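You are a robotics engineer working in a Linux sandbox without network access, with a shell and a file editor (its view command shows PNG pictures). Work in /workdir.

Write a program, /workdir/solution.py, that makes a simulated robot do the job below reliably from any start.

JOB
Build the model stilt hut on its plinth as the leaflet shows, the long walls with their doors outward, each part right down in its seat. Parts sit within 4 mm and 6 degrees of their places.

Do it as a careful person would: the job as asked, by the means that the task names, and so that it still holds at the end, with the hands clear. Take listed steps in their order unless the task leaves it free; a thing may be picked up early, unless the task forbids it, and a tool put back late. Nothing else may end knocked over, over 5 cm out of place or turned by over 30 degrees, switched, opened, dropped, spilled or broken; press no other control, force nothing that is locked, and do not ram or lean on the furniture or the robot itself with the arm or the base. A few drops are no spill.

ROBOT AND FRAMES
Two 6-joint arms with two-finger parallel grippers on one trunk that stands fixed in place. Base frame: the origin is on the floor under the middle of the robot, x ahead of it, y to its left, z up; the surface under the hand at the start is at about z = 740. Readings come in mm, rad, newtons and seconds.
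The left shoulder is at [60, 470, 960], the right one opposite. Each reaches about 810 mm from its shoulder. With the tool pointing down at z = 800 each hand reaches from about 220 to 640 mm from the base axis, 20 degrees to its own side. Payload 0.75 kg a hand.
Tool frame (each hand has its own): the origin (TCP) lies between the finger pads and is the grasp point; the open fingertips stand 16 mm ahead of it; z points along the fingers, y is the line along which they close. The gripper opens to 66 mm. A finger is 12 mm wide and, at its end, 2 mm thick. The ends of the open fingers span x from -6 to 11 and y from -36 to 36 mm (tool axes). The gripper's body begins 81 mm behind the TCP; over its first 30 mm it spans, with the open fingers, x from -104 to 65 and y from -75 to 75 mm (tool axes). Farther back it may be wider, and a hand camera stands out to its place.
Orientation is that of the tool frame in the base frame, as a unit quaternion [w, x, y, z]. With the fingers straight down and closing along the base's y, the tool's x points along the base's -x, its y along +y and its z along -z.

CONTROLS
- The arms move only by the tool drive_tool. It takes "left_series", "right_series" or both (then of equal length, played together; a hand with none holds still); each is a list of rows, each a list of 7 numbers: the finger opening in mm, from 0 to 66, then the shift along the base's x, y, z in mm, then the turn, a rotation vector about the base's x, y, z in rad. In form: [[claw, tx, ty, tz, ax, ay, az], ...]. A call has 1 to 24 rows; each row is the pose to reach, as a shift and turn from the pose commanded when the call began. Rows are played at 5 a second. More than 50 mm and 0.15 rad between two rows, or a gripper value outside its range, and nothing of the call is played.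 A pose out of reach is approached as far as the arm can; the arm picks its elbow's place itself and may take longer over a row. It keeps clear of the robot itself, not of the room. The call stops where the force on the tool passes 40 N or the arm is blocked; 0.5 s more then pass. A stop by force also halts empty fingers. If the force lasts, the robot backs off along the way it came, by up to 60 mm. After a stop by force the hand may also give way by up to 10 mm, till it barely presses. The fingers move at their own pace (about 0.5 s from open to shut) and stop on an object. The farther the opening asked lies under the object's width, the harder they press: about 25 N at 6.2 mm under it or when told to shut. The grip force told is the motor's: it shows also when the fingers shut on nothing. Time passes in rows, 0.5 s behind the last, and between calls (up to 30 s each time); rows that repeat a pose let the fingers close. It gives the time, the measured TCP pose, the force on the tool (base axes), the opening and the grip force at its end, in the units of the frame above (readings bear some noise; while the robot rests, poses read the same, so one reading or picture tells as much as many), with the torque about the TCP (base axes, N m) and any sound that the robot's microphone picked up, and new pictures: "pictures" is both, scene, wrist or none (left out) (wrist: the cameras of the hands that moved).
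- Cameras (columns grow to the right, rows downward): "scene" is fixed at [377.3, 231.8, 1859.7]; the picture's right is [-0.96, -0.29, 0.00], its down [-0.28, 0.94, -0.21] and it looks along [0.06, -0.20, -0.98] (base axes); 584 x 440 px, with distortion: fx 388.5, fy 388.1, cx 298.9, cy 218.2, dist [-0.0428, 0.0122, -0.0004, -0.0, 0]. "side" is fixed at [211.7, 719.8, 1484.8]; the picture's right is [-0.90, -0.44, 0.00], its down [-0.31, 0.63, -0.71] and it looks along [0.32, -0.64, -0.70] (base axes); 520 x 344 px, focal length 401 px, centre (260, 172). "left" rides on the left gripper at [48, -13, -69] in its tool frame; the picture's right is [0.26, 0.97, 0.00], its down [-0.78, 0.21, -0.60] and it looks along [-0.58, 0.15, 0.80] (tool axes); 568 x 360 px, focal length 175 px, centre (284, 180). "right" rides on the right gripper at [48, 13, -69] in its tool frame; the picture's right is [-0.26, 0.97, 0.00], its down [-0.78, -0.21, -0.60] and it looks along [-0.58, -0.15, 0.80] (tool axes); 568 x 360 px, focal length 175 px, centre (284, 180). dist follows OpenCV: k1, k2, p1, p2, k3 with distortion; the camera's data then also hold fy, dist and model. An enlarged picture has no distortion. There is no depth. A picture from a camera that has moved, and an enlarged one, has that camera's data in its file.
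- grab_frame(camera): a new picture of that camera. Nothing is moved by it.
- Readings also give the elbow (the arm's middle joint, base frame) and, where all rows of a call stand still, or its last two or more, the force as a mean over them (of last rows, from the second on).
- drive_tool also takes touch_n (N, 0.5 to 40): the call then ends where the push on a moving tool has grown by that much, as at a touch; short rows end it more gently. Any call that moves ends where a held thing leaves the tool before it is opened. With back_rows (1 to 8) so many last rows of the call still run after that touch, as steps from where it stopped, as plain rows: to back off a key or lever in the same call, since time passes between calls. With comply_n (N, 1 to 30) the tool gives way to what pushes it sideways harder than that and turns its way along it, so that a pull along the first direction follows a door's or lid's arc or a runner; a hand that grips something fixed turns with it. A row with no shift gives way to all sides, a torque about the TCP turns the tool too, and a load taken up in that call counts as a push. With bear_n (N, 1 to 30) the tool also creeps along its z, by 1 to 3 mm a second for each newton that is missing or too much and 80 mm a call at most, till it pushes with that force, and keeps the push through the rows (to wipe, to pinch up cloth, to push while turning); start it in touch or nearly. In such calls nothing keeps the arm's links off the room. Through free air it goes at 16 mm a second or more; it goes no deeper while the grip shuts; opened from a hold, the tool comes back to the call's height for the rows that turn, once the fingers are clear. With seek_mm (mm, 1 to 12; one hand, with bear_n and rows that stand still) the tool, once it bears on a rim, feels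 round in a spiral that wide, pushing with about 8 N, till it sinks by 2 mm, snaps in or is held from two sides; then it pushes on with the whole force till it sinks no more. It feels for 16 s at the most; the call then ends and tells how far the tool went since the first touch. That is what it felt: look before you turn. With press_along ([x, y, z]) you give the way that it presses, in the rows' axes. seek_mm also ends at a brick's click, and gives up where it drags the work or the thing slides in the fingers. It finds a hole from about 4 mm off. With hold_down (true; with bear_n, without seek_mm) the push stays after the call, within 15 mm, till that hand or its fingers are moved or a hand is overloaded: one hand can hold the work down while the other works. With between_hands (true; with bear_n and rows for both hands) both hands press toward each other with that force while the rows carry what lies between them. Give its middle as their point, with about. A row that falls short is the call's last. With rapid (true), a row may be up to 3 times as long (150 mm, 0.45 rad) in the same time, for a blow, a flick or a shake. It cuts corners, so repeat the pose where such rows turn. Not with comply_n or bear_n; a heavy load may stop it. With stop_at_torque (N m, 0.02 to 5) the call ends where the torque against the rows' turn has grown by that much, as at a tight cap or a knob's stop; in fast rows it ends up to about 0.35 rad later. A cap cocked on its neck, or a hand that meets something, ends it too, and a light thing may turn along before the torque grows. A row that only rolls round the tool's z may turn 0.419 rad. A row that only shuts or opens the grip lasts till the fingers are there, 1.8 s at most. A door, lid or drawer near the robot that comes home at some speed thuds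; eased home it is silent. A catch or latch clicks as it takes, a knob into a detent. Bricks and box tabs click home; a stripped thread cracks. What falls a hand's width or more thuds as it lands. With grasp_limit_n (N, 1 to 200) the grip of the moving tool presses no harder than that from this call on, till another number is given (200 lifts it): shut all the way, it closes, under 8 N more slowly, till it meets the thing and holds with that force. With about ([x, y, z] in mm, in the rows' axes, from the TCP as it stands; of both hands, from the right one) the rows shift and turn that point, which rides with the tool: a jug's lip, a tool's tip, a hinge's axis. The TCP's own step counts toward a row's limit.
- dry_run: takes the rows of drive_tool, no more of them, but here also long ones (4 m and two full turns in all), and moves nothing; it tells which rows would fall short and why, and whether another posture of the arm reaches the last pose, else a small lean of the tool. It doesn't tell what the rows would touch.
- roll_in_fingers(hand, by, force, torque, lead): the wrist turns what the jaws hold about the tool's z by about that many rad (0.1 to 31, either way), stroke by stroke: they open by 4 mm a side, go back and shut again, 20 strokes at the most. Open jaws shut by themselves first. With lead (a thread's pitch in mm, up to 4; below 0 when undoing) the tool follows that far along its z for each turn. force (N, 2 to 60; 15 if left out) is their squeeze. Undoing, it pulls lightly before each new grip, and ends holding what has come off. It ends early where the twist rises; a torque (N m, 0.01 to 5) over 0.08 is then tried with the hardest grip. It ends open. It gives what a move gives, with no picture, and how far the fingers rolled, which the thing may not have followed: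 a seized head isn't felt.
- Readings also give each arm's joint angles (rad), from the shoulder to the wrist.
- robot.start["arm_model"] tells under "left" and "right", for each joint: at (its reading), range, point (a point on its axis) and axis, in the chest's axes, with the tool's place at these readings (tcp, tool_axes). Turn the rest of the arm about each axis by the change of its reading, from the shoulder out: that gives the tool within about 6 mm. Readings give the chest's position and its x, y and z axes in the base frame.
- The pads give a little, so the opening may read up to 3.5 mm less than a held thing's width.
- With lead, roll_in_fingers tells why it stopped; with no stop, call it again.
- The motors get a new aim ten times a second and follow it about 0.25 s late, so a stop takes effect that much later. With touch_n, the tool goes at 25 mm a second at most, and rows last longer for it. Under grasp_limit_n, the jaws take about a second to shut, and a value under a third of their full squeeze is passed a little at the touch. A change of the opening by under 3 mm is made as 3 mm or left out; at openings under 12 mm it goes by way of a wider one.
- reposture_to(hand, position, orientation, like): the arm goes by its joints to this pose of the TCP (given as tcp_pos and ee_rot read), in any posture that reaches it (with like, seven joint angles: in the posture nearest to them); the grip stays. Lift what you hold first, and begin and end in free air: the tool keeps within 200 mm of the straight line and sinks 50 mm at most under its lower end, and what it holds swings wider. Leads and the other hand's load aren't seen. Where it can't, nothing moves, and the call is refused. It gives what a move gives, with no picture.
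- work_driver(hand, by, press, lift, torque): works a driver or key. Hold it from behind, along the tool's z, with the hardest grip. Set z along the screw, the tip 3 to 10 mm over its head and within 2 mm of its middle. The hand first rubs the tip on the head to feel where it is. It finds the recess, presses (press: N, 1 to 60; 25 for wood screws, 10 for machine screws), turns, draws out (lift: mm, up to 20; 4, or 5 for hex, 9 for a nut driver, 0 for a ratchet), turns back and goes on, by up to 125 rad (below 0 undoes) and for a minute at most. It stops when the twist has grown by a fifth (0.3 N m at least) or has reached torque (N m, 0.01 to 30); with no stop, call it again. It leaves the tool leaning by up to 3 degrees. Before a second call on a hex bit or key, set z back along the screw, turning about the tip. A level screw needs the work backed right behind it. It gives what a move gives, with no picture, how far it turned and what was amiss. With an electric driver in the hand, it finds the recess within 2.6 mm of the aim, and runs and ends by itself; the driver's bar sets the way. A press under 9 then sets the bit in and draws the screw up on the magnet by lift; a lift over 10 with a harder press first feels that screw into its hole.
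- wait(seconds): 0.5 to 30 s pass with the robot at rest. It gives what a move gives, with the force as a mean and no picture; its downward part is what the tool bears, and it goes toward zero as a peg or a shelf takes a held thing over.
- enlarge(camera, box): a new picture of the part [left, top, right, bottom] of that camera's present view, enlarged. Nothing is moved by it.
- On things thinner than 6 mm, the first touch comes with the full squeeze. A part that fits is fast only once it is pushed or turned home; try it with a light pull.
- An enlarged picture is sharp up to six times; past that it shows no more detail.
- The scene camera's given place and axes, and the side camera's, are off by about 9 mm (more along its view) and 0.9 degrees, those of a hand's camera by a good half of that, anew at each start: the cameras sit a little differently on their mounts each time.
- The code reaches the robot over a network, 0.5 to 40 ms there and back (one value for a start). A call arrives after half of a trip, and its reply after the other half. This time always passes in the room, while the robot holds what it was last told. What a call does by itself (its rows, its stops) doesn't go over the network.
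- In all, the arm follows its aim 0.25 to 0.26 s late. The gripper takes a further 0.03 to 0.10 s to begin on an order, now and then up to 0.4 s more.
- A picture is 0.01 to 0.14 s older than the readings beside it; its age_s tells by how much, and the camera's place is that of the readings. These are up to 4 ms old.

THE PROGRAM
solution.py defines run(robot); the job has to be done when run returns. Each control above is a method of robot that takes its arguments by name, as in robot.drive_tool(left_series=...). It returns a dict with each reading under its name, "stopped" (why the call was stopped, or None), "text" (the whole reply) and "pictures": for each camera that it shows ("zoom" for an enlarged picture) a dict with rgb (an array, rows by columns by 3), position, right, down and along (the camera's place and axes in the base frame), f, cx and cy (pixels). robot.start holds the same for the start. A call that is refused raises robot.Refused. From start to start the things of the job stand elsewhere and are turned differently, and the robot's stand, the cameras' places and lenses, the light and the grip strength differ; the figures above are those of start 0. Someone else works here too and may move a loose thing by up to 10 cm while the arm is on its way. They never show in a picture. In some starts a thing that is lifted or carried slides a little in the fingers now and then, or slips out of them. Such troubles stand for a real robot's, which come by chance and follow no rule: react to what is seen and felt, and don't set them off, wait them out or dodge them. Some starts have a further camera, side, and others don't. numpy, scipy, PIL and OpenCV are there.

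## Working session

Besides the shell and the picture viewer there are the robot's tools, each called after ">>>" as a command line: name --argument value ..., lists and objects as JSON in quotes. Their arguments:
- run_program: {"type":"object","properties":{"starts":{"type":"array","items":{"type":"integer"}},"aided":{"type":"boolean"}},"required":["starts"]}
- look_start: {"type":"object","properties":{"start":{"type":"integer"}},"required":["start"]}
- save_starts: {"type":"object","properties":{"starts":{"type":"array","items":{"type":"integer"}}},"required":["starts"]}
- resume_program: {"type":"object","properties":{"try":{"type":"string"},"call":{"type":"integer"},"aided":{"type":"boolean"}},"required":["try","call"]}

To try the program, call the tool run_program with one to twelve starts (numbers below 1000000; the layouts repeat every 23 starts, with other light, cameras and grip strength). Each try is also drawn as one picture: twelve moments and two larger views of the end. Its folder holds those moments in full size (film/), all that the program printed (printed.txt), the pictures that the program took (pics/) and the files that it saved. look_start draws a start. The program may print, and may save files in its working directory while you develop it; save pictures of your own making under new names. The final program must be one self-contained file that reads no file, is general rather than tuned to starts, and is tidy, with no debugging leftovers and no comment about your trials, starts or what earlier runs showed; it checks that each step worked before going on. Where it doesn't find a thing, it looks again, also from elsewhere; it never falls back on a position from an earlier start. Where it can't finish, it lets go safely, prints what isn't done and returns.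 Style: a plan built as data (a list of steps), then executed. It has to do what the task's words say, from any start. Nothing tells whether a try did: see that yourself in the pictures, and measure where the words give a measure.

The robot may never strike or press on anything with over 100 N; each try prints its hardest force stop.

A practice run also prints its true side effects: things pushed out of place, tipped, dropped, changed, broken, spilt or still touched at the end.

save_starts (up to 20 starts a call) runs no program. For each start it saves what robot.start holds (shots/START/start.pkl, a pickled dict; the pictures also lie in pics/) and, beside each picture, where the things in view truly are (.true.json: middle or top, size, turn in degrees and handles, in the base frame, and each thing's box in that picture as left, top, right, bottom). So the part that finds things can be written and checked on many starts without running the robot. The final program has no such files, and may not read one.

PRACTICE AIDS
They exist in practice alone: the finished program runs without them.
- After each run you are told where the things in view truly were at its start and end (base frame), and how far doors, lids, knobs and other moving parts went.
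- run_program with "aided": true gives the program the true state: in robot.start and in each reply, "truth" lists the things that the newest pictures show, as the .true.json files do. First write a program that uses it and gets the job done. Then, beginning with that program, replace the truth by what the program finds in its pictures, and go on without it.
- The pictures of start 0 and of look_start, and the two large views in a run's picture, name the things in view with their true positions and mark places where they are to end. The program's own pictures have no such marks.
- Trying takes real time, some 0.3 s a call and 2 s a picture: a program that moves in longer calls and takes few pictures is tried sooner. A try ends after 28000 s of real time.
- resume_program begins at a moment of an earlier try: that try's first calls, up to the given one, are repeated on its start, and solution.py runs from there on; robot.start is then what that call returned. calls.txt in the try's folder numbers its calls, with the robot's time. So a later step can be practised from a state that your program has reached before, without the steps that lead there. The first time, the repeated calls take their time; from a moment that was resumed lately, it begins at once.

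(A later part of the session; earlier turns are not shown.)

```bash
cd /workdir && cat dev/m9_hand.py
```

```text
from m8_plan import *
# ---------------------------------------------------------------- what one hand can do

FIRM, SOFT = 200, 1
DROOP = 16.0


def eased(first, last, rows):
    """So many steps between two sets of joint angles, shorter ones at both ends."""
    steps = np.minimum(np.minimum(np.arange(1, rows + 3), np.arange(rows + 2, 0, -1)), 3)
    return list(first + np.outer(np.cumsum(steps) / steps.sum(), last - first))


def overlap(part, tool):
    """How far the fingertips reach down past the top of a part."""
    return part.corners[:, 2].max() - placed_fingers(tool[None], [20])[0, :, 2].min()


class Opening:
    """Where a seat's opening may truly be, sideways of where it is seen, given the tries that have missed it."""

    GUESSES = np.array([(x, y, 0) for x in range(-9, 10) for y in range(-9, 10)]) / 3

    def __init__(self, seat):
        self.gates, self.push, self.inside = seat.gates, seat.push, seat.gates[-1][0] - 3.2
        self.odds = (1 + np.square(self.GUESSES).sum(1) / 4) ** -3

    def passes(self, offsets, play):
        return 1 / (1 + np.square((self.GUESSES - offsets[..., None, :])[..., :2] / play).sum(-1) ** 2)

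    def likeliest(self):
        return self.GUESSES[(math.prod(self.passes(self.GUESSES, play) for _, play in self.gates) @ self.odds).argmax()]

    def missed(self, offset, height):
        """Takes in that a try at an offset has ended at a height; tells whether one of the gates accounts for that."""
        if height > self.gates[0][0] + 3:
            return False
        for level, play in self.gates:
            through = height < level - 2.2 and level > self.gates[-1][0]
            self.odds *= 0.1 + (self.passes(offset, play) if through else 1 - self.passes(offset, play))
            if not through:
                return True


class Hand(Arm):
    def __init__(self, site, name):
        super().__init__(site.robot, name)
        self.site, self.held, self.squeeze = site, None, FIRM
        self.parking = self.aimed((80, 250, 1080), -85, 0, 0)

    def aimed(self, position, heading, tilt, roll):
        """A tool pose given for the left hand, in degrees, mirrored for the right one."""
        s = self.side
        return pose(np.multiply(position, (1, s, 1)), rot_z(s * heading * DEG) @ rot_y(math.pi - tilt * DEG) @ rot_z(s * roll * DEG))

    def relief(self, *without):
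        return Relief([thing for thing in self.site.things if thing is not self.held and thing not in without] + [PLATFORM])

    def intrusion(self, relief, tools, margin, opening=0.0, droop=1.0):
        """By how much the hand and what it holds, which may slide down by so much, would have to rise to be clear at each pose."""
        need = hand_lift(relief, self, tools, np.full(len(tools), max(self.width, opening)), margin)
        if self.held:
            need = np.maximum(need, relief.lift(placed(tools @ self.held.local, self.held.shape.start), margin, droop))
        return need

    # ---- moving

    def send(self, commands, **options):
        stopped = super().send(commands, **options)
        if self.held and self.width < 3:
            part, self.held = self.held, None
            self.site.forget(part)
            raise Trouble(f"the {part.name} has slipped out of the fingers")
        return stopped

    def crossing(self, first, last):
        tools = [self.kinematics.forward(q) for q in np.linspace(first, last, 9)]
        gaps = np.array([gap_between(a, b) for a, b in zip(tools, tools[1:])])
        pace = max(np.linalg.norm(gaps[:, :3], axis=1).max() / 42, np.linalg.norm(gaps[:, 3:], axis=1).max() / 0.125)
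        return eased(first, last, math.ceil(8 * pace))

    def route(self, goal, opening):
        """Joint angles that lead up, and those that lead across and down to a pose, no higher than it takes to clear everything."""
        relief, ends = self.relief(), (self.hand.world, goal)
        for level in np.arange(min(end[2, 3] for end in ends), 1150, 12):
            rises = [np.linspace(0, h, math.ceil(h / 14) + 1) for h in (max(level - end[2, 3], 0) for end in ends)]
            up, down = (np.array([lifted(self, end, h) for h in rise]) for end, rise in zip(ends, rises))
            first, last = (np.clip(self.joints(leg), LOWEST, HIGHEST) for leg in (up, down))
            across = self.crossing(first[-1], last[-1])
            tools = np.array([self.truth.tool(q) for q in np.linspace(first[-1], last[-1], 2 * len(across))])
            drawn_in = [tool for tool in down if norm(tool[:2, 3] - goal[:2, 3]) > 2]
            if (self.intrusion(relief, tools, 12, opening, DROOP).max() < -8
                    and (not drawn_in or self.intrusion(relief, np.array(drawn_in), 2, opening).max() < 0)):
                return [*first[1:], *first[1:][-1:]], [*across, *last[1:][-1:], *last[-2::-1]]
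        raise Trouble("there is no free way for the hand")

    def travel(self, goal, opening=None):
        """Goes to a pose over all that stands in between; the fingers take a new opening once they are up."""
        opening = self.opening if opening is None else float(np.clip(opening, 0, WIDEST))
        (up, onward), self.bias = self.route(goal, opening), np.eye(4)
        if up and opening != self.opening:
            self.unhindered(self.follow(up))
            up = []
        self.opening = opening
        self.unhindered(self.follow(up + onward, hold=1))
        if self.astray:
            self.repost(self.commanded)

    def unhindered(self, stopped):
        if stopped:
            raise Trouble(f"the {self.name} hand was stopped on its way")

    def move(self, goal, pace=5.0, learn=True):
        """Moves the tool along a straight line, by so many mm a row."""
        start = self.hand.world
        gap = gap_between(start, goal)
        count = math.ceil(max(norm(gap[:3]) / pace, norm(gap[3:]) / 0.05, 0.1))
        self.unhindered(self.follow([self.joints(blend(start, goal, (i + 1) / count)) for i in range(count)], learn))

    def rise(self, height):
        self.move(lifted(self, self.hand.world, height), learn=False)

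    def care(self, points):
        """How much each shift and turn of the tool matters when these points of it have to meet their places."""
        return 1 / np.array([0.4, 0.4, 1.2, 0.7 * DEG, 0.7 * DEG, min(0.8 * DEG, 0.8 / (norm(points[0] - points[-1]) + 1))])

    def miss(self, goal, points):
        return np.linalg.norm((apply(goal, points) - apply(self.hand.world, points))[:, :2], axis=1).max()

    def hover(self, goal, points, within, tries=4):
        """Creeps down to a pose till some points of the tool lie near enough to their places sideways."""
        while tries > 0:
            above = self.hand.world[2, 3] - goal[2, 3]
            if self.miss(goal, points) < within and -1.5 < above < 1.5:
                return
            self.unhindered(self.creep(raised(goal, max(0.45 * above * (above > 5), above - 14)), points.mean(0), self.care(points)))
            tries -= above < 5 or self.hand.world[2, 3] - goal[2, 3] > max(0.85 * above, above - 6)
            note("  hover", self.miss(goal, points), self.hand.world[2, 3] - goal[2, 3])  # dev

    def lower(self, goal, points, past=0.0, push=6.5):
        """Goes down in short steps to a pose or so far past it; tells how far above it the hand has come to rest."""
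        above = aim = self.hand.world[2, 3] - goal[2, 3]
        for _ in range(30):
            if above < 0.7 - past or above - aim >= push or aim <= -past - 3.5:
                break
            before, aim = above, max(min(aim, above) - 3.0, min(-past, aim - 1.5))
            stopped = self.creep(raised(goal, aim), points.mean(0), self.care(points) * (1, 1, 2, 1, 1, 1), learn=False)
            above = self.hand.world[2, 3] - goal[2, 3]
            note("  lower", aim, apply(self.hand.world, points.mean(0)) - apply(goal, points.mean(0)), gap_between(goal, self.hand.world)[3:] / DEG, np.array(self.reply[self.name + "_contact_force"]), stopped)  # dev
            if stopped:
                break
            if above > before + 1:
                aim = above
        return above

    def haul(self, shift):
        """Drags what the fingers hold across the table, leading the soft joints by the pull that it takes."""
        start, way, pull = self.hand.world, unit(shift), 3 * unit(shift)
        for _ in range(int(norm(shift) / 2) + 20):
            done = (self.hand.world[:3, 3] - start[:3, 3]) @ way
            if done > norm(shift) - 1.5 or norm(pull) > 22 or self.width < 3:
                break
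            goal = shifted(start, min(done + 4, norm(shift)) * way)
            q = self.joints(goal)
            lead = self.slack.leads(q, np.sign(self.joints(shifted(goal, way)) - q), 0.0)
            self.unhindered(self.send([q + lead + pull @ self.kinematics.jacobian(q)[:3] / STIFFNESS] * 2))
            pull += np.clip(0.25 * (goal[:3, 3] - self.hand.world[:3, 3]), -1, 1)
            note("  haul", done, pull, gap_between(goal, self.hand.world) * [1, 1, 1, 57, 57, 57], self.width, np.array(self.reply[self.name + "_contact_force"]))  # dev
        self.relax()

    def sweep(self, shift):
        """Pushes a light thing along with the fingertips and leaves it."""
        for step in (shift, -8 * unit(shift)):
            self.move(shifted(self.hand.world, step), learn=False)
        self.rise(60)

    def relax(self):
        """Stops pushing on what the hand touches."""
        self.send([self.q + self.slack.leads(self.q, np.zeros(6), self.commanded - self.q)])

    def set_opening(self, opening):
        self.opening = float(np.clip(opening, 0, WIDEST))
        self.send([self.commanded] * 2)

    def set_squeeze(self, newtons):
        if newtons != self.squeeze:
            self.squeeze = newtons
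            self.send([self.commanded] * 4, grasp_limit_n=newtons)

    def park(self):
        if norm(self.hand.world[:3, 3] - self.parking[:3, 3]) > 60:
            self.travel(self.parking)

    # ---- looking

    def look(self, point, sought, *doubts):
        """Corrects the poses of the hand, of the things near a point and, within the first doubt that will do, of the sought one.

        Tells how well the sought one's edges agree, and notes other things whose edges don't."""
        site = self.site
        shots = [site.hand_shot(self), site.hand_shot(self, point, 2.2)]
        known = [thing for thing in site.things if thing.name != "leaflet" and thing is not sought
                 and norm(thing.middle - point) < 170 + thing.shape.radius]
        others, given = site.things + self.fingers + [site.table], {thing: thing.local for thing in known + [sought]}
        free = {self.hand: spread(1.2, 0.3)}
        for thing in known:
            if thing.parent is None:
                free[thing] = planar(thing, 1.0, 0.3) if thing is site.plinth else planar(thing, 2.0, 2.0)
            elif thing is not self.held:
                thing.local, free[thing] = thing.home, spread(0.5, 0.5, 0.3, 0.6)
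        if known:
            Fit([(shots[0], known)], free, others).settle((6,))
        best = (-1.0,)
        for doubt in doubts:
            sought.local = given[sought]
            alone = Fit([(shot, [sought]) for shot in shots], {sought: doubt}, others, 3.0)
            support = alone.search((4.0, 2.0), 400, 200).settle((5, 3)).support(sought)[0]
            note("  alone", support, twist_between(given[sought], sought.local) * [1, 1, 1, 57, 57, 57])  # dev
            if support > best[0] + 0.06:
                best = support, sought.local, doubt
            if support > 0.9:
                break
        sought.local = given[sought]
        fit = Fit([(shot, known + [sought]) for shot in shots], {**free, sought: best[2]}, others)
        sought.local = best[1]
        support = fit.settle((4, 3)).support(sought)[0]
        sought.vote = hue_vote(shots[1], sought, others)
        support *= sought.vote > -0.65
        show("look", fit)  # dev
        note("  each", [(t.name, t.parent is site.plinth, round(float(s), 2), int(n)) for t in known for s, n in [fit.support(t)] if n > 10 and s < 0.65])  # dev
        amiss = [thing for thing in known for share, count in [fit.support(thing)] if count > 40 and share < 0.35]
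        site.suspects += [thing for thing in amiss if thing not in site.suspects]
        for thing in amiss + [sought] * int(support < 0.45):
            thing.local = given[thing]
        seen, sought.doubt = self.hand.local, fit.covariance(sought)
        if fit.support(*known, sought)[0] > 0.55:
            self.truth.learn(self.q, self.camera.world, fit.covariance(self.hand) + spread(0.7, 0.15))
            self.bias = inverse(self.truth.tool(self.q)) @ seen
        self.update()
        note("  look", sought.name, np.array(fit.support(sought)), "vote", sought.vote, "all", np.array(fit.support(*known)), "bias", twist_between(np.eye(4), self.bias) * [1, 1, 1, 57, 57, 57], "sd", np.sqrt(np.diag(fit.covariance(sought))) * [1, 1, 1, 57, 57, 57])  # dev
        return support

    def behold(self, part, point, doubt):
        """Looks at a part that rests somewhere and may be so far off its pose, or askew; tells whether it is there."""
        doubts = spread(0.7, 0.7), spread(0.7, 0.7, 0.3, doubt)
        if part.parent is None:
            doubts = (planar(part, doubt, 1.2 * doubt), planar(part, 1.5, 1.5) + lengthwise(part, 20),
                      planar(part, doubt, 1.2 * doubt, 0.7 * doubt, 1.3 * doubt))
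        part.support = self.look(point, part, *doubts)
        if part.name == "deck" and part.support > 0.55:
            if wrong_way_up(self.site.hand_shot(self, part.middle, 2.2), part, self.site.things + self.fingers):
                part.local = part.local @ pose((0, 0, DECK_TOP), rot_y(math.pi))
                note("  OVERTURNED")  # dev
        part.home, part.sure = part.local, part.support > 0.55
        return part.sure

    def plain_view(self, tool):
        """A pose near this one in which the held part stands out well against what lies behind it."""
        part, site = self.held, self.site
        tools = np.array([lifted(self, shifted(tool, (x, y, 0)), z) for z in (0, 25) for x in (0, -24, 24) for y in (0, -24, 24)])
        fair = np.isfinite(strain(self, tools)) & (self.intrusion(self.relief(), tools, 7) < 0)
        shot = Shot(site.lenses[self.name], self.camera)
        outline = Outline(shot, [part], self.fingers)
        pixels = np.vstack([outline.pixel + step * outline.across for step in (-7, -3, 3, 7)])
        best = np.inf, tools[0]
        for option in tools[fair] if len(pixels) else ():
            shot.frame = Frame(option @ self.camera.local)
            behind = Hits(shot, [thing for thing in site.things if thing is not part], pixels).material
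            alike = (behind != UNKNOWN) & (abs(PALETTE[behind] - PALETTE[part.shape.solids[0].material]).max(1) < 40)
            best = min(best, (alike.mean() + 0.0005 * norm(option[:3, 3] - tool[:3, 3]), option), key=lambda item: item[0])
        return best[1]

    # ---- taking and putting

    def free_opening(self, relief, tool, width, most):
        """The widest opening up to so much over a width at which the fingers keep clear at a pose."""
        for extra in np.arange(most, 5, -2.0):
            opening = min(width + extra, WIDEST)
            if relief.lift(placed_fingers(tool[None], [opening]), 3, 0.0)[0] < 0:
                return opening
        return min(width + 5, WIDEST)

    def close_on(self, thing, entry, width, over):
        """Comes down from so far above a tool pose, given in a thing's frame, and shuts the fingers on so much of a width."""
        relief, pads = self.relief(thing), PAD_MIDDLE[None]
        opening = self.free_opening(relief, thing.world @ entry, width, 21)
        self.travel(lifted(self, thing.world @ entry, over + 22), opening)
        for doubt, height in ((5.0, over + 6), (1.5, min(over, 7))):
            if not self.behold(thing, apply(thing.world @ entry, PAD_MIDDLE), doubt):
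                raise Trouble(f"the {thing.name} isn't where it was")
            if np.isinf(rate_tools(self, self.relief(thing), (thing.world @ entry)[None], np.array([width + 7]), 20, 2.5, 0.4)[0][0]):
                raise Trouble(f"there is no room to take the {thing.name} this way")
            self.hover(raised(thing.world @ entry, height), pads, 1.5)
        if self.lower(thing.world @ entry, pads) > 3:
            raise Trouble(f"the fingers don't get down to the {thing.name}")
        self.set_opening(0)
        note("  gripped", self.width, width, twist_between(thing.world @ entry, self.hand.world))  # dev
        if not -4.5 < self.width - width < 2.5:
            self.set_opening(opening)
            raise Trouble(f"the fingers don't hold the {thing.name}")

    def get_beside(self, thing, tool, opening):
        """Brings the fingers down beside a thing, to a tool pose given in its frame."""
        self.travel(lifted(self, thing.world @ tool, 45), opening)
        if not self.behold(thing, apply(thing.world @ tool, TIP), 5.0):
            raise Trouble(f"the {thing.name} isn't where it was")
        self.hover(raised(thing.world @ tool, 18), TIP[None], 1.5)
        if self.lower(thing.world @ tool, TIP[None]) > 3:
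            raise Trouble(f"the fingers don't get down beside the {thing.name}")

    def pick(self, part, grasp, entry, width):
        self.close_on(part, entry, width, overlap(part, part.world @ entry))
        off = twist_between(part.world @ entry, self.hand.world) * (1, 0, 1, 0, 1, 0)
        self.held, part.parent, part.local = part, self.hand, inverse(grasp @ nudge(off))
        part.doubt = self.play(0.7, 1.5, 0.3, 0.6) * (1 if np.allclose(grasp, entry) else 6)
        part.was = part.local  # dev
        self.rise(20)

    def play(self, shift, turn, across=0.1, askew=0.2):
        """The covariance of the held part's pose if it slides and turns so much between the pads."""
        sizes = [shift, across, shift, askew * DEG, turn * DEG, askew * DEG]
        return carried(np.diag(np.square(sizes)), inverse(self.held.local) @ pose(PAD_MIDDLE))

    def holding(self, place):
        """The tool pose that puts the held part at a place."""
        return place @ inverse(self.held.local)

    def see_hold(self, *plays):
        """Finds how the part sits in the fingers now, having moved there by any of so many mm and degrees; tells whether it could."""
        part = self.held
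        doubts = [part.doubt + self.play(*play) for play in plays]
        seen = self.look(apply(part.world, part.shape.middle * (1, 1, 0.3)), part, *doubts) > 0.45
        note("  in hand", twist_between(part.was, part.local) * [1, 1, 1, 57, 57, 57])  # dev
        return seen

    def check_hold(self, *plays):
        if not self.see_hold(*plays):
            raise Trouble(f"the {self.held.name} doesn't sit in the fingers as it should")
        if self.site.plinth in self.site.suspects:
            raise Trouble("the plinth isn't where it was")

    def bring(self, place):
        """Carries the held part to over a place and looks how it sits in the fingers."""
        self.travel(self.plain_view(lifted(self, self.holding(place), 16)))
        self.check_hold((0.1, 0.2), (4, 10), (12, 3))

    def align(self, aim, feet, within):
        """Brings these points of the held part just over their places, in the pose that aim tells as the pictures show it."""
        self.move(lifted(self, self.holding(aim()), 12))
        self.hover(self.holding(raised(aim(), 6)), apply(self.held.local, feet), 2 * within, 2)
        self.check_hold((0.05, 0.1, 0.03, 0.05), (3, 6))
        self.hover(self.holding(raised(aim(), 2.2)), apply(self.held.local, feet), within)

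    def sink(self, place, feet, past=0.0, push=6.5):
        """Lowers the held part to a place; tells how far above it it has come to rest."""
        return self.lower(self.holding(place), apply(self.held.local, feet), past, push)

    def peck(self, place, feet, opening):
        """Tries the held part on a seat, each time where its opening most likely is; tells how far above the place it ends."""
        part, inside = self.held, opening.inside
        for attempt in range(6):
            aim = place @ pose(opening.likeliest())
            if attempt:
                self.rise(2.5)
                self.hover(self.holding(raised(aim, max(height + 2.2, inside + 5))), apply(part.local, feet), 0.6, 3)
            height = self.sink(raised(aim, inside), feet, 0.0, opening.push) + inside
            offset = (apply(inverse(place) @ part.world, feet) - feet).mean(0)
            note("  peck", opening.likeliest()[:2], offset, height)  # dev
            if height < inside + 1.5 or not opening.missed(offset, height):
                break
        return height

    def release(self):
        part = self.held
        self.relax()
        self.held = None
        part.attach(None)
        self.let_go(part)

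    def let_go(self, part):
        self.set_opening(self.free_opening(self.relief(part), self.hand.world, self.width + 0.5, 17))
        self.set_squeeze(FIRM)
        if part.name == "flag" and not clear_of_itself("flag", part.world, (inverse(part.world) @ self.hand.world)[None], [self.width])[0]:
            self.move(self.hand.world @ DRAWN_BACK, learn=False)
        self.rise(overlap(part, self.hand.world) + 8)

    def put_down(self, place, tilt):
        """Sets the held part down at a place, where it is to sink back from a tilt."""
        part, middle = self.held, self.held.shape.middle[None]
        self.bring(place)
        self.align(lambda: place, middle, 2.5)
        above = self.sink(place, middle, 1.5)
        note("  rests", above)  # dev
        self.release()
        part.local, part.tumbled = place @ inverse(tilt), False
        if not self.behold(part, part.middle, 3.0 + 4 * lean_of(tilt)):
            raise Trouble(f"the {part.name} hasn't stayed where it was put")

    def feel_down(self, place):
        """Puts the held part down by touch, where it may not be seen well."""
        part = self.held
        self.travel(lifted(self, self.holding(place), 45))
        self.see_hold((0.5, 1), (4, 10), (10, 25, 1, 3))
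        self.move(lifted(self, self.holding(place), 25))
        self.sink(place, part.shape.middle[None], 10.0)
        self.release()
        part.local, part.sure = place, False

    def press(self, part, touch):
        """Pushes a part down to its home with the shut fingertips; touch is their pose in its frame."""
        self.travel(lifted(self, part.world @ touch, 25), 0.0)
        self.look(apply(part.world @ touch, TIP), part, spread(0.7, 0.7, 1, 1))
        self.hover(raised(part.world @ touch, 3), TIP[None], 1.2)
        rise = apply(part.local @ touch, TIP)[2] - apply(part.home @ touch, TIP)[2]
        above = self.lower(raised(part.world @ touch, -rise), TIP[None], 1.0, 5.5)
        note("  pressed", rise, above)  # dev
        self.rise(20)
        self.set_opening(30)
```

```bash
cd /workdir && cat dev/m10_choose.py
```

```text
from m9_hand import *
# ---------------------------------------------------------------- choosing how to carry a part

Carry = collections.namedtuple("Carry", "cost hand part grasp entry width place seat tilt", defaults=[None] * 7 + [np.eye(4)])
NO_CARRY = Carry(np.inf)
RELAY_COST, AWKWARD = 3.0, 8.0


def cheapest(carries):
    return min([NO_CARRY, *carries], key=lambda carry: carry.cost)


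def carry_by(cost, hand, part, grasps, row, place, seat=None):
    return Carry(cost, hand, part, grasps.tools[row], grasps.entries[row], grasps.widths[row], place, seat)


@functools.cache
def upright_grasps(kind):
    return Grasps.of(kind, [STANDING]).suited(STANDING)


def grasps_between(kind, first, second):
    """The grasps that take a part as it lies at a first pose and put it down as at a second."""
    if max(lean_of(first), lean_of(second)) < 8 * DEG:
        return upright_grasps(kind)
    return Grasps.of(kind, [first, second], 0.5).suited(first, 0.5).suited(second, 0.2, kind == "flag" and second is STANDING)


def turn_about(angle, pivot, axis):
    return pose(pivot, rot(angle * axis)) @ pose(-pivot)


def teeterings(kind, first):
    """Tilts about an edge of its base from which a part sinks back onto it, each with the grasps that get it there from a first pose."""
    shape = SHAPES[kind]
    for outward in np.array(SIDES + ENDS, float):
        pivot, axis = outward * (shape.corners[shape.corners[:, 2] < 0.1] @ outward).max(), np.cross(UP, outward)
        for angle in math.atan2((pivot - shape.centre) @ outward, shape.centre[2]) - np.array([10, 22, 38]) * DEG:
            tilt = turn_about(angle, pivot, axis)
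            grasps = grasps_between(kind, first, STANDING @ tilt)
            for sunk in (turn_about(share * angle, pivot, axis) for share in (0.8, 0.6, 0.4)):
                grasps = grasps.some(clear_of_itself(kind, STANDING @ sunk, inverse(sunk) @ tilt @ grasps.tools, grasps.widths + 9))
            if angle > 15 * DEG and len(grasps):
                yield tilt, grasps


@functools.cache
def stopovers(kind):
    """The resting poses from which a part can be stood upright, with the carries that takes and the grasps for the first."""
    found, waiting = [(STANDING, 0, upright_grasps(kind))], dict(enumerate(RESTS[kind][1:]))
    for goal, carries, _ in found:
        for i, rest in list(waiting.items()):
            grasps = grasps_between(kind, rest, goal)
            if len(grasps):
                found.append((waiting.pop(i), carries + 1, grasps.varied()))
    for rest in waiting.values():
        ways = [grasps for _, grasps in teeterings(kind, rest)]
        found += [(rest, 3, ways[0].joined(ways[1:]).varied())] if ways else []
    return found


@functools.cache
def seating_tools():
    """For each seat, the tool poses in the plinth's frame that the hut leaves room for at its turn, and their costs."""
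    plinth = Body("plinth", SHAPES["plinth"], upright(500, 0, TABLE_Z))
    built, found = [plinth], []
    for stage in leaflet_stages():
        relief = Relief(built)
        for seat in stage:
            grasps, variants = upright_grasps(seat.kind), np.array(seat.variants[:1 if seat.kind == "stilt" else 2])
            tools = (variants[:, None] @ grasps.tools).reshape(-1, 4, 4)
            fingers = placed_fingers(plinth.world @ tools, np.tile(np.minimum(grasps.widths + 5, WIDEST), len(variants)))
            lift = np.maximum(relief.lift(fingers, 2, 1.0), relief.lift(placed(plinth.world @ tools, PALM_POINTS[1]), 8, 4))
            found.append((seat, tools[lift <= seat.spare], (np.tile(grasps.costs, len(variants)) + 0.5 * (lift > 0))[lift <= seat.spare]))
        built += [Body(seat.kind, SHAPES[seat.kind], seat.place, plinth) for seat in stage]
    return found


def dragged(place, point, shift):
    """Where the plinth ends up when one of its points is dragged by a shift; it rubs on the table at its corners."""
    for _ in range(10):
        swing = np.cross(UP, place[:3, :3] @ point)
        turn = swing @ shift / 10 / (SHAPES["plinth"].radius ** 2 + swing @ swing)
        place = pose(place[:3, 3] + shift / 10 - turn * swing, rot_z(turn) @ place[:3, :3])
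    return place


def in_place(origin, place, share):
    """Whether the plinth is within this share of how far it may be moved and turned."""
    gap = gap_between(origin, place)
    return norm(gap[:3]) < 50 * share and abs(gap[5]) < 30 * DEG * share


def pushing_tools(outward):
    """Tool poses in the plinth's frame with both fingertips at the middle of its side that faces this way."""
    aheads = [(-math.sin(tilt) * outward - math.cos(tilt) * UP, way * np.cross(UP, outward)) for tilt in TILTS[2:6] for way in BOTH]
    rotations = np.array([np.array([np.cross(closing, ahead), closing, ahead]).T for ahead, closing in aheads])
    return poses_of(outward * (SHAPES["plinth"].high + 4) + 0.5 * PLINTH_TOP * UP - rotations @ TIP, rotations)


class Planner:
    def __init__(self, site, hands):
        self.site, self.hands, self.whim = site, hands, 0.0
        self.random = np.random.default_rng(0)

    def takes(self, part, rest, relief, askew, grasps=None):
        """For each hand that has any, the priced grasps that take a part from where it is and can put it down in a resting pose."""
        grasps = grasps or grasps_between(part.name, part.world, rest)
        if askew:
            grasps = grasps.joined([grasps.askew(part.world, s * lean * DEG, s * twist * DEG)
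                                    for lean, twist in ((10, 0), (18, 0), (0, 14), (0, 26)) for s in BOTH])
        costs = {hand: rate_tools(hand, relief, part.world @ grasps.entries, grasps.widths + 9, 30, 1.5)[0] for hand in self.hands if len(grasps)}
        return {hand: grasps.priced(cost + self.whim * self.random.random(len(cost))) for hand, cost in costs.items() if np.isfinite(cost).any()}

    def seatings(self, hand, relief, seat, tools, widths, caution=1.0):
        """For each of some grasps: the cost of seating a part with it, the variant of the seat, and the height to let go at."""
        tools = (self.site.plinth.world @ np.array(seat.variants))[:, None] @ tools
        rated = rate_tools(hand, relief, tools.reshape(-1, 4, 4), np.tile(widths + 5, len(tools)), seat.depth + 12, seat.spare, caution)
        costs, lifts = (a.reshape(len(tools), -1) for a in rated)
        variants = costs.argmin(0)
        return costs.min(0), variants, lifts[variants, np.arange(len(variants))]

    def finals(self, seat, relief):
        """For each hand that has any, the priced grasps with which it can fill a seat."""
        grasps = upright_grasps(seat.kind)
        finals = {hand: grasps.priced(self.seatings(hand, relief, seat, grasps.tools, grasps.widths)[0]) for hand in self.hands}
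        return {hand: grasps.varied() for hand, grasps in finals.items() if len(grasps)}

    def free_places(self, part, rest, avoid=(), on_plinth=False):
        """Poses in which a part could rest on the table or on the plinth, well clear of all else."""
        base, low, high = ((shifted(self.site.plinth.world, PLINTH_TOP * UP), (-85, -80), (85, 80)) if on_plinth
                           else (self.site.table.world, (-280, -480), (120, 480)))
        x, y, yaw = self.random.uniform((*low, -math.pi), (*high, math.pi), (12000, 3)).T
        middle = apply(rest, part.shape.centre) * (1, 1, 0) + (0, 0, TABLE_Z)
        places = base @ poses_of(np.c_[x, y, 0 * x], Rotation.from_rotvec(np.outer(yaw, UP)).as_matrix()) @ shifted(rest, -middle)
        relief = Relief([thing for thing in self.site.things if thing is not part] + list(avoid))
        points = np.vstack([part.shape.start[::3], 0.4 * part.shape.start[::8] + 0.6 * part.shape.middle])
        return places[relief.heights(placed(places, points), 12).max(1) < base[2, 3] + 1][:3000]

    def brink(self, part, places):
        """The cost of places near the table's edges, where a part that slips would fall to the floor."""
        table = self.site.table
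        middles = placed(inverse(table.world) @ places, part.shape.centre[None])[:, 0, :2]
        return 2.5 * np.square(np.maximum(1 - (table.shape.high[:2] - abs(middles)).min(1) / 130, 0))

    def best_at(self, places, relief, options):
        """For each place, the cheapest of the hands' grasps there: its cost, hand and row. Without a relief only reach counts."""
        best = np.full((3, len(places)), np.inf)
        for hand, grasps in options.items():
            tools = places[:, None] @ grasps.tools
            costs = strain(hand, tools) + grasps.costs
            rows = np.nonzero(np.isfinite(costs) & (costs <= np.sort(costs, axis=1)[:, :6][:, -1:]))
            if relief and len(rows[0]):
                costs[:] = np.inf
                costs[rows] = grasps.costs[rows[1]] + rate_tools(hand, relief, tools[rows], grasps.widths[rows[1]] + 9, 30)[0]
            better = costs.min(1) < best[0]
            best[:, better] = np.array([costs.min(1), np.full(len(places), self.hands.index(hand)), costs.argmin(1)])[:, better]
        return best

    def relay(self, part, places, relief, takes, later, gives):
        """The best carry that puts a part down where, in a later relief, a hand can take it with one of the grasps that it gives on with."""
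        rough = self.best_at(places, None, takes)[0] + self.best_at(places, None, gives)[0] + self.brink(part, places)
        places = places[np.argsort(rough)[:min(150, np.isfinite(rough).sum())]]
        first, second = self.best_at(places, relief, takes), self.best_at(places, later, gives)
        costs = first[0] + second[0] + self.brink(part, places)
        if not np.isfinite(costs).any():
            return NO_CARRY
        i = costs.argmin()
        hand = self.hands[int(first[1, i])]
        return carry_by(costs[i], hand, part, takes[hand], int(first[2, i]), places[i])

    def relays(self, part, relief, finals, askew, limit=np.inf, avoid=()):
        """The best carry under a limit of cost that begins to stand a part where a hand can take it with a final grasp."""
        best, last = NO_CARRY, min(grasps.costs.min() for grasps in finals.values())
        for rest, carries, onward in stopovers(part.name)[:1 if lean_of(part.world) < 8 * DEG else None]:
            gives, later = ({hand: onward for hand in self.hands}, last + 2 * RELAY_COST * carries) if carries else (finals, 0)
            takes = {hand: grasps.varied() for hand, grasps in self.takes(part, rest, relief, askew).items()}
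            least = sum(min((grasps.costs.min() for grasps in side.values()), default=np.inf) for side in (takes, gives))
            if least + later + RELAY_COST < min(limit, best.cost):
                carry = self.relay(part, self.free_places(part, rest, avoid), relief, takes, relief, gives)
                best = cheapest([best, carry._replace(cost=carry.cost + later + RELAY_COST)])
        for tilt, grasps in teeterings(part.name, part.world) if lean_of(part.world) > 100 * DEG else ():
            takes = {hand: grasps.varied() for hand, grasps in self.takes(part, None, relief, False, grasps).items()}
            if takes:
                carry = self.relay(part, self.free_places(part, STANDING, avoid) @ tilt, relief, takes, relief, takes)
                best = cheapest([best, carry._replace(cost=carry.cost + last + 3 * RELAY_COST + 5 * lean_of(tilt), tilt=tilt)])
        return best

    def toward(self, seat, parts):
        """The best next carry toward filling a seat with one of these parts."""
        best, reliefs = NO_CARRY, {part: self.hands[0].relief(part) for part in parts}
        for askew in (False, True):
            for part, relief in reliefs.items():
                for hand, grasps in self.takes(part, STANDING, relief, askew).items():
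                    costs, variants, _ = self.seatings(hand, relief, seat, grasps.tools, grasps.widths)
                    row = (costs + grasps.costs).argmin()
                    best = cheapest([best, carry_by(costs[row] + grasps.costs[row], hand, part, grasps, row, seat.variants[variants[row]], seat)])
            for part, relief in reliefs.items() if best.cost > RELAY_COST + 1 else ():
                finals = self.finals(seat, relief)
                if finals:
                    best = cheapest([best, self.relays(part, relief, finals, askew, best.cost)])
            if best.cost < AWKWARD:
                break
        return best

    def aside(self, part, avoid=()):
        """The best carry that takes a part off where it is."""
        finals = {hand: upright_grasps(part.name).varied() for hand in self.hands}
        avoid = [*avoid, Body(part.name, part.shape, part.world)]
        return self.relays(part, self.hands[0].relief(part), finals, True, avoid=avoid)

    def awkward_seats(self, seats):
        """Plays the building through on the map: the seats that would be hard to fill, with the parts and things there by then."""
        site, things, found = self.site, self.site.things, []
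        site.things = list(things)
        for seat in seats:
            parts = [part for part in site.named(seat.kind) if part in things]
            carry = self.toward(seat, parts)
            if parts and carry.cost > AWKWARD:
                found.append((seat, parts, list(site.things), carry.cost))
            site.things = [thing for thing in site.things if thing is not (carry.part or next(iter(parts), None))]
            site.things.append(Body(seat.kind, SHAPES[seat.kind], seat.place, site.plinth))
        site.things = things
        return found

    def ready(self, seat, part, things):
        """The best carry that lays a part ready for a time when these things stand there, and the best one by way of the plinth."""
        relief, later = self.hands[0].relief(part), Relief([thing for thing in things if thing is not part] + [PLATFORM])
        takes = {hand: grasps.varied() for hand, grasps in self.takes(part, STANDING, relief, True).items()}
        finals = self.finals(seat, later)
        onward = {hand: upright_grasps(part.name).varied() for hand in finals if hand not in takes}
        return (self.relay(part, self.free_places(part, STANDING), relief, takes, later, finals),
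                self.relay(part, self.free_places(part, STANDING, on_plinth=True), relief, takes, relief, onward))

    def refuge(self, hand):
        """The best free place for what a hand holds; it is put down on an edge only if it can't be laid flat."""
        part, relief, options = hand.held, hand.relief(), []
        for tilt in np.array([0, 12, -12, 25, -25, 45, -45]) * DEG:
            for rest in RESTS[part.name]:
                tilted = rest @ pose(0 * UP, rot(tilt * part.local[1, :3]))
                places = self.free_places(part, raised(tilted, TABLE_Z - apply(tilted, part.shape.corners)[:, 2].min()))[:400]
                costs = rate_tools(hand, relief, places @ inverse(part.local), np.full(len(places), hand.width + 9), 45, 10.0)[0]
                costs += 3 * (rest is not STANDING) + self.brink(part, places) + np.linalg.norm(places[:, :2, 3] - part.middle[:2], axis=1) / 200
                options += [(costs.min(), places[costs.argmin()])] if np.isfinite(costs).any() else []
            if options:
                return min(options, key=lambda option: option[0])[1]
        raise Trouble(f"there is no place to put the {part.name} down")

    def pointings(self, point, backs, opening, rise):
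        """Hands and tool poses, the best first, that have the fingertips at a point, or so far back from it."""
        tools = np.concatenate([pointing_at(point) @ pose((0, 0, -back)) for back in backs])
        relief, away = self.hands[0].relief(), np.repeat(backs, len(POINTINGS)) / 60
        costs = [rate_tools(hand, relief, tools, np.full(len(tools), opening), rise)[0] + away for hand in self.hands]
        costs = np.ravel(costs) + (0.5 + self.whim) * self.random.random(2 * len(tools))
        return [(self.hands[i // len(tools)], tools[i % len(tools)]) for i in np.argsort(costs)[:min(16, np.isfinite(costs).sum())]]

    def stroke(self, part):
        """The best stroke of the fingertips that pushes a part along to where it is easier to take."""
        with_it, without, strokes = self.hands[0].relief(), self.hands[0].relief(part), []
        points, centre = apply(part.world, part.shape.start), apply(part.world, part.shape.centre)

        def plight(shift):
            crowded = np.mean([(without.heights(points + shift, margin) > TABLE_Z).mean() for margin in (0, 12, 28)])
            return 10 * crowded + norm((centre + shift - HANDOVER.middle)[:2]) / 50 + 2 * self.brink(part, shifted(part.world, shift)[None])[0]

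        for heading, length in itertools.product(range(0, 360, 20), (35, 70)):
            along, aside, _ = ((points - centre) @ rot_z(heading * DEG)).T
            way, met = rot_z(heading * DEG)[:, 0], abs(aside) < 10
            start, shift = centre + (along[met].min(initial=0) - 14) * way, (length + 14) * way
            start[2] = without.heights(np.linspace(start, start + shift, 30), 7).max() + 5
            blocked = without.lift(points + np.linspace(8 * way, length * way, 8)[:, None], 0, 0).max() > 3
            if blocked or start[2] > points[met, 2].max(initial=0) - 4 or plight(length * way) > plight(0 * way):
                continue
            tools, openings = pointing_at(start), np.full(len(POINTINGS), 10.0)
            after = plight(length * way) + self.whim * self.random.random()
            for hand in self.hands:
                costs = rate_tools(hand, with_it, tools, openings, 45)[0]
                for share in (0.5, 1.0) if np.isfinite(costs).any() else ():
                    costs += rate_tools(hand, without, pose(share * shift) @ tools, openings, 45)[0]
                strokes.append(Carry(costs.min() + after, hand, part, inverse(part.world) @ tools[costs.argmin()], None, 10.0, shift))
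        return cheapest(strokes)

    # ---- the plinth's place

    def detours(self, kind):
        """What each hand pays for having parts of a kind passed to it."""
        parts = [part for part in self.site.named(kind) if part.parent is not self.site.plinth]
        takers = {hand for part in parts for hand in self.takes(part, STANDING, self.hands[0].relief(part), False)}
        return {hand: (hand not in takers) * (RELAY_COST - 1 + SHAPES[kind].radius / 40) for hand in self.hands}

    def reach_cost(self, place, detours):
        """How awkward some seats are to fill with the plinth at a place, the worst ones counting most."""
        costs = [min((np.maximum(strain(hand, place @ tools), strain(hand, raised(place @ tools, seat.depth + 12))) + costs).min() + detour
                     for hand, detour in detours[seat.label].items()) for seat, tools, costs in seating_tools() if seat.label in detours]
        return float(np.linalg.norm(np.minimum(costs, 20), 3))

    def handles(self):
        """For each hand, the grasps by which it can drag the plinth at its pegs."""
        plinth, grasps = self.site.plinth, upright_grasps("plinth")
        grasps, relief = grasps.priced((placed(grasps.tools, PAD_MIDDLE[None])[:, 0, 2] - PLINTH_TOP) / 15), self.hands[0].relief(plinth)
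        return {hand: grasps.priced(rate_tools(hand, relief, plinth.world @ grasps.tools, grasps.widths + 9, 30)[0]) for hand in self.hands}

    def haul_by(self, handles, point, shift):
        """The best of the handles at a point of the plinth for dragging it by a shift."""
        plinth, hauls = self.site.plinth, []
        for hand, grasps in handles.items():
            there = np.linalg.norm((placed(grasps.tools, PAD_MIDDLE[None])[:, 0] - point)[:, :2], axis=1) < 12
            tools = pose(shift) @ plinth.world @ grasps.tools
            grasps = grasps.priced(np.where(there, np.maximum(strain(hand, tools), strain(hand, raised(tools, 30))), np.inf))
            if len(grasps):
                hauls.append(carry_by(grasps.costs.min(), hand, plinth, grasps, grasps.costs.argmin(), (point, shift)))
        return cheapest(hauls)

    def swept(self, point, shift):
        """Where the plinth passes, with some room round it, as a point of it is dragged by a shift."""
        return [Body("room", SWEPT, dragged(self.site.plinth.world, point, share * shift)) for share in (0.5, 1.0)]

    def nearer(self, origin, seats):
        """The haul that best brings some seats within easy reach, if one is worth making and can be made good again."""
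        plinth, site, by_kind = self.site.plinth, self.site, {kind: self.detours(kind) for kind in {seat.kind for seat in seats}}
        detours = {seat.label: by_kind[seat.kind] for seat in seats}
        best, handles = NO_CARRY._replace(cost=self.reach_cost(plinth.world, detours) - 0.6), self.handles()
        self.was = best.cost  # dev
        for length, peg, heading in itertools.product((21, 42, 64, 85, 105), BOAT_PEGS + STAIR_PEGS, range(120, 241, 10)):
            point, shift = np.r_[peg, PLINTH_TOP], rot_z(heading * DEG) @ (length, 0, 0)
            place, room = dragged(plinth.world, point, shift), self.swept(point, shift)[-1]
            cost = 4.0 * (not in_place(origin, place, 0.9)) + abs(gap_between(origin, place)[5])
            cost += 0.6 * sum(common_area(room, thing) > 0 for thing in site.named(*KIT))
            if (cost + 4 < best.cost and not any(common_area(room, thing) for thing in site.named("rack", "leaflet"))
                    and apply(inverse(site.table.world), room.corners)[:, 0].min() > SHAPES["table"].low[0] - 10):
                haul = self.haul_by(handles, point, shift)
                cost += 0.15 * haul.cost + self.reach_cost(place, detours)
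                if cost < best.cost and abs(gap_between(origin, place)[5]) < 20 * DEG:
                    best = haul._replace(cost=cost)
        return best if best.hand else NO_CARRY

    def homeward(self, origin):
        """The push on a side of the plinth that best takes it back toward where it stood."""
        plinth, pushes = self.site.plinth, []
        relief, back = self.hands[0].relief(plinth), gap_between(plinth.world, origin)[:3]
        for hand, outward in itertools.product(self.hands, np.array(SIDES + ENDS, float)):
            way, tools = plinth.world[:3, :3] @ -outward, pushing_tools(outward)
            length = back @ way - 20
            for thing in self.site.named("rack", "leaflet"):
                while length > 5 and common_area(thing, Body("room", SWEPT, shifted(plinth.world, length * way))):
                    length -= 4
            costs = rate_tools(hand, relief, plinth.world @ tools, np.full(len(tools), WIDEST), 45)[0]
            costs += strain(hand, pose(length * way) @ plinth.world @ tools) + norm(back - length * way) / 2
            if length > 5:
                pushes.append(Carry(costs.min(), hand, plinth, tools[costs.argmin()], None, None, length * way))
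        return cheapest(pushes)
```

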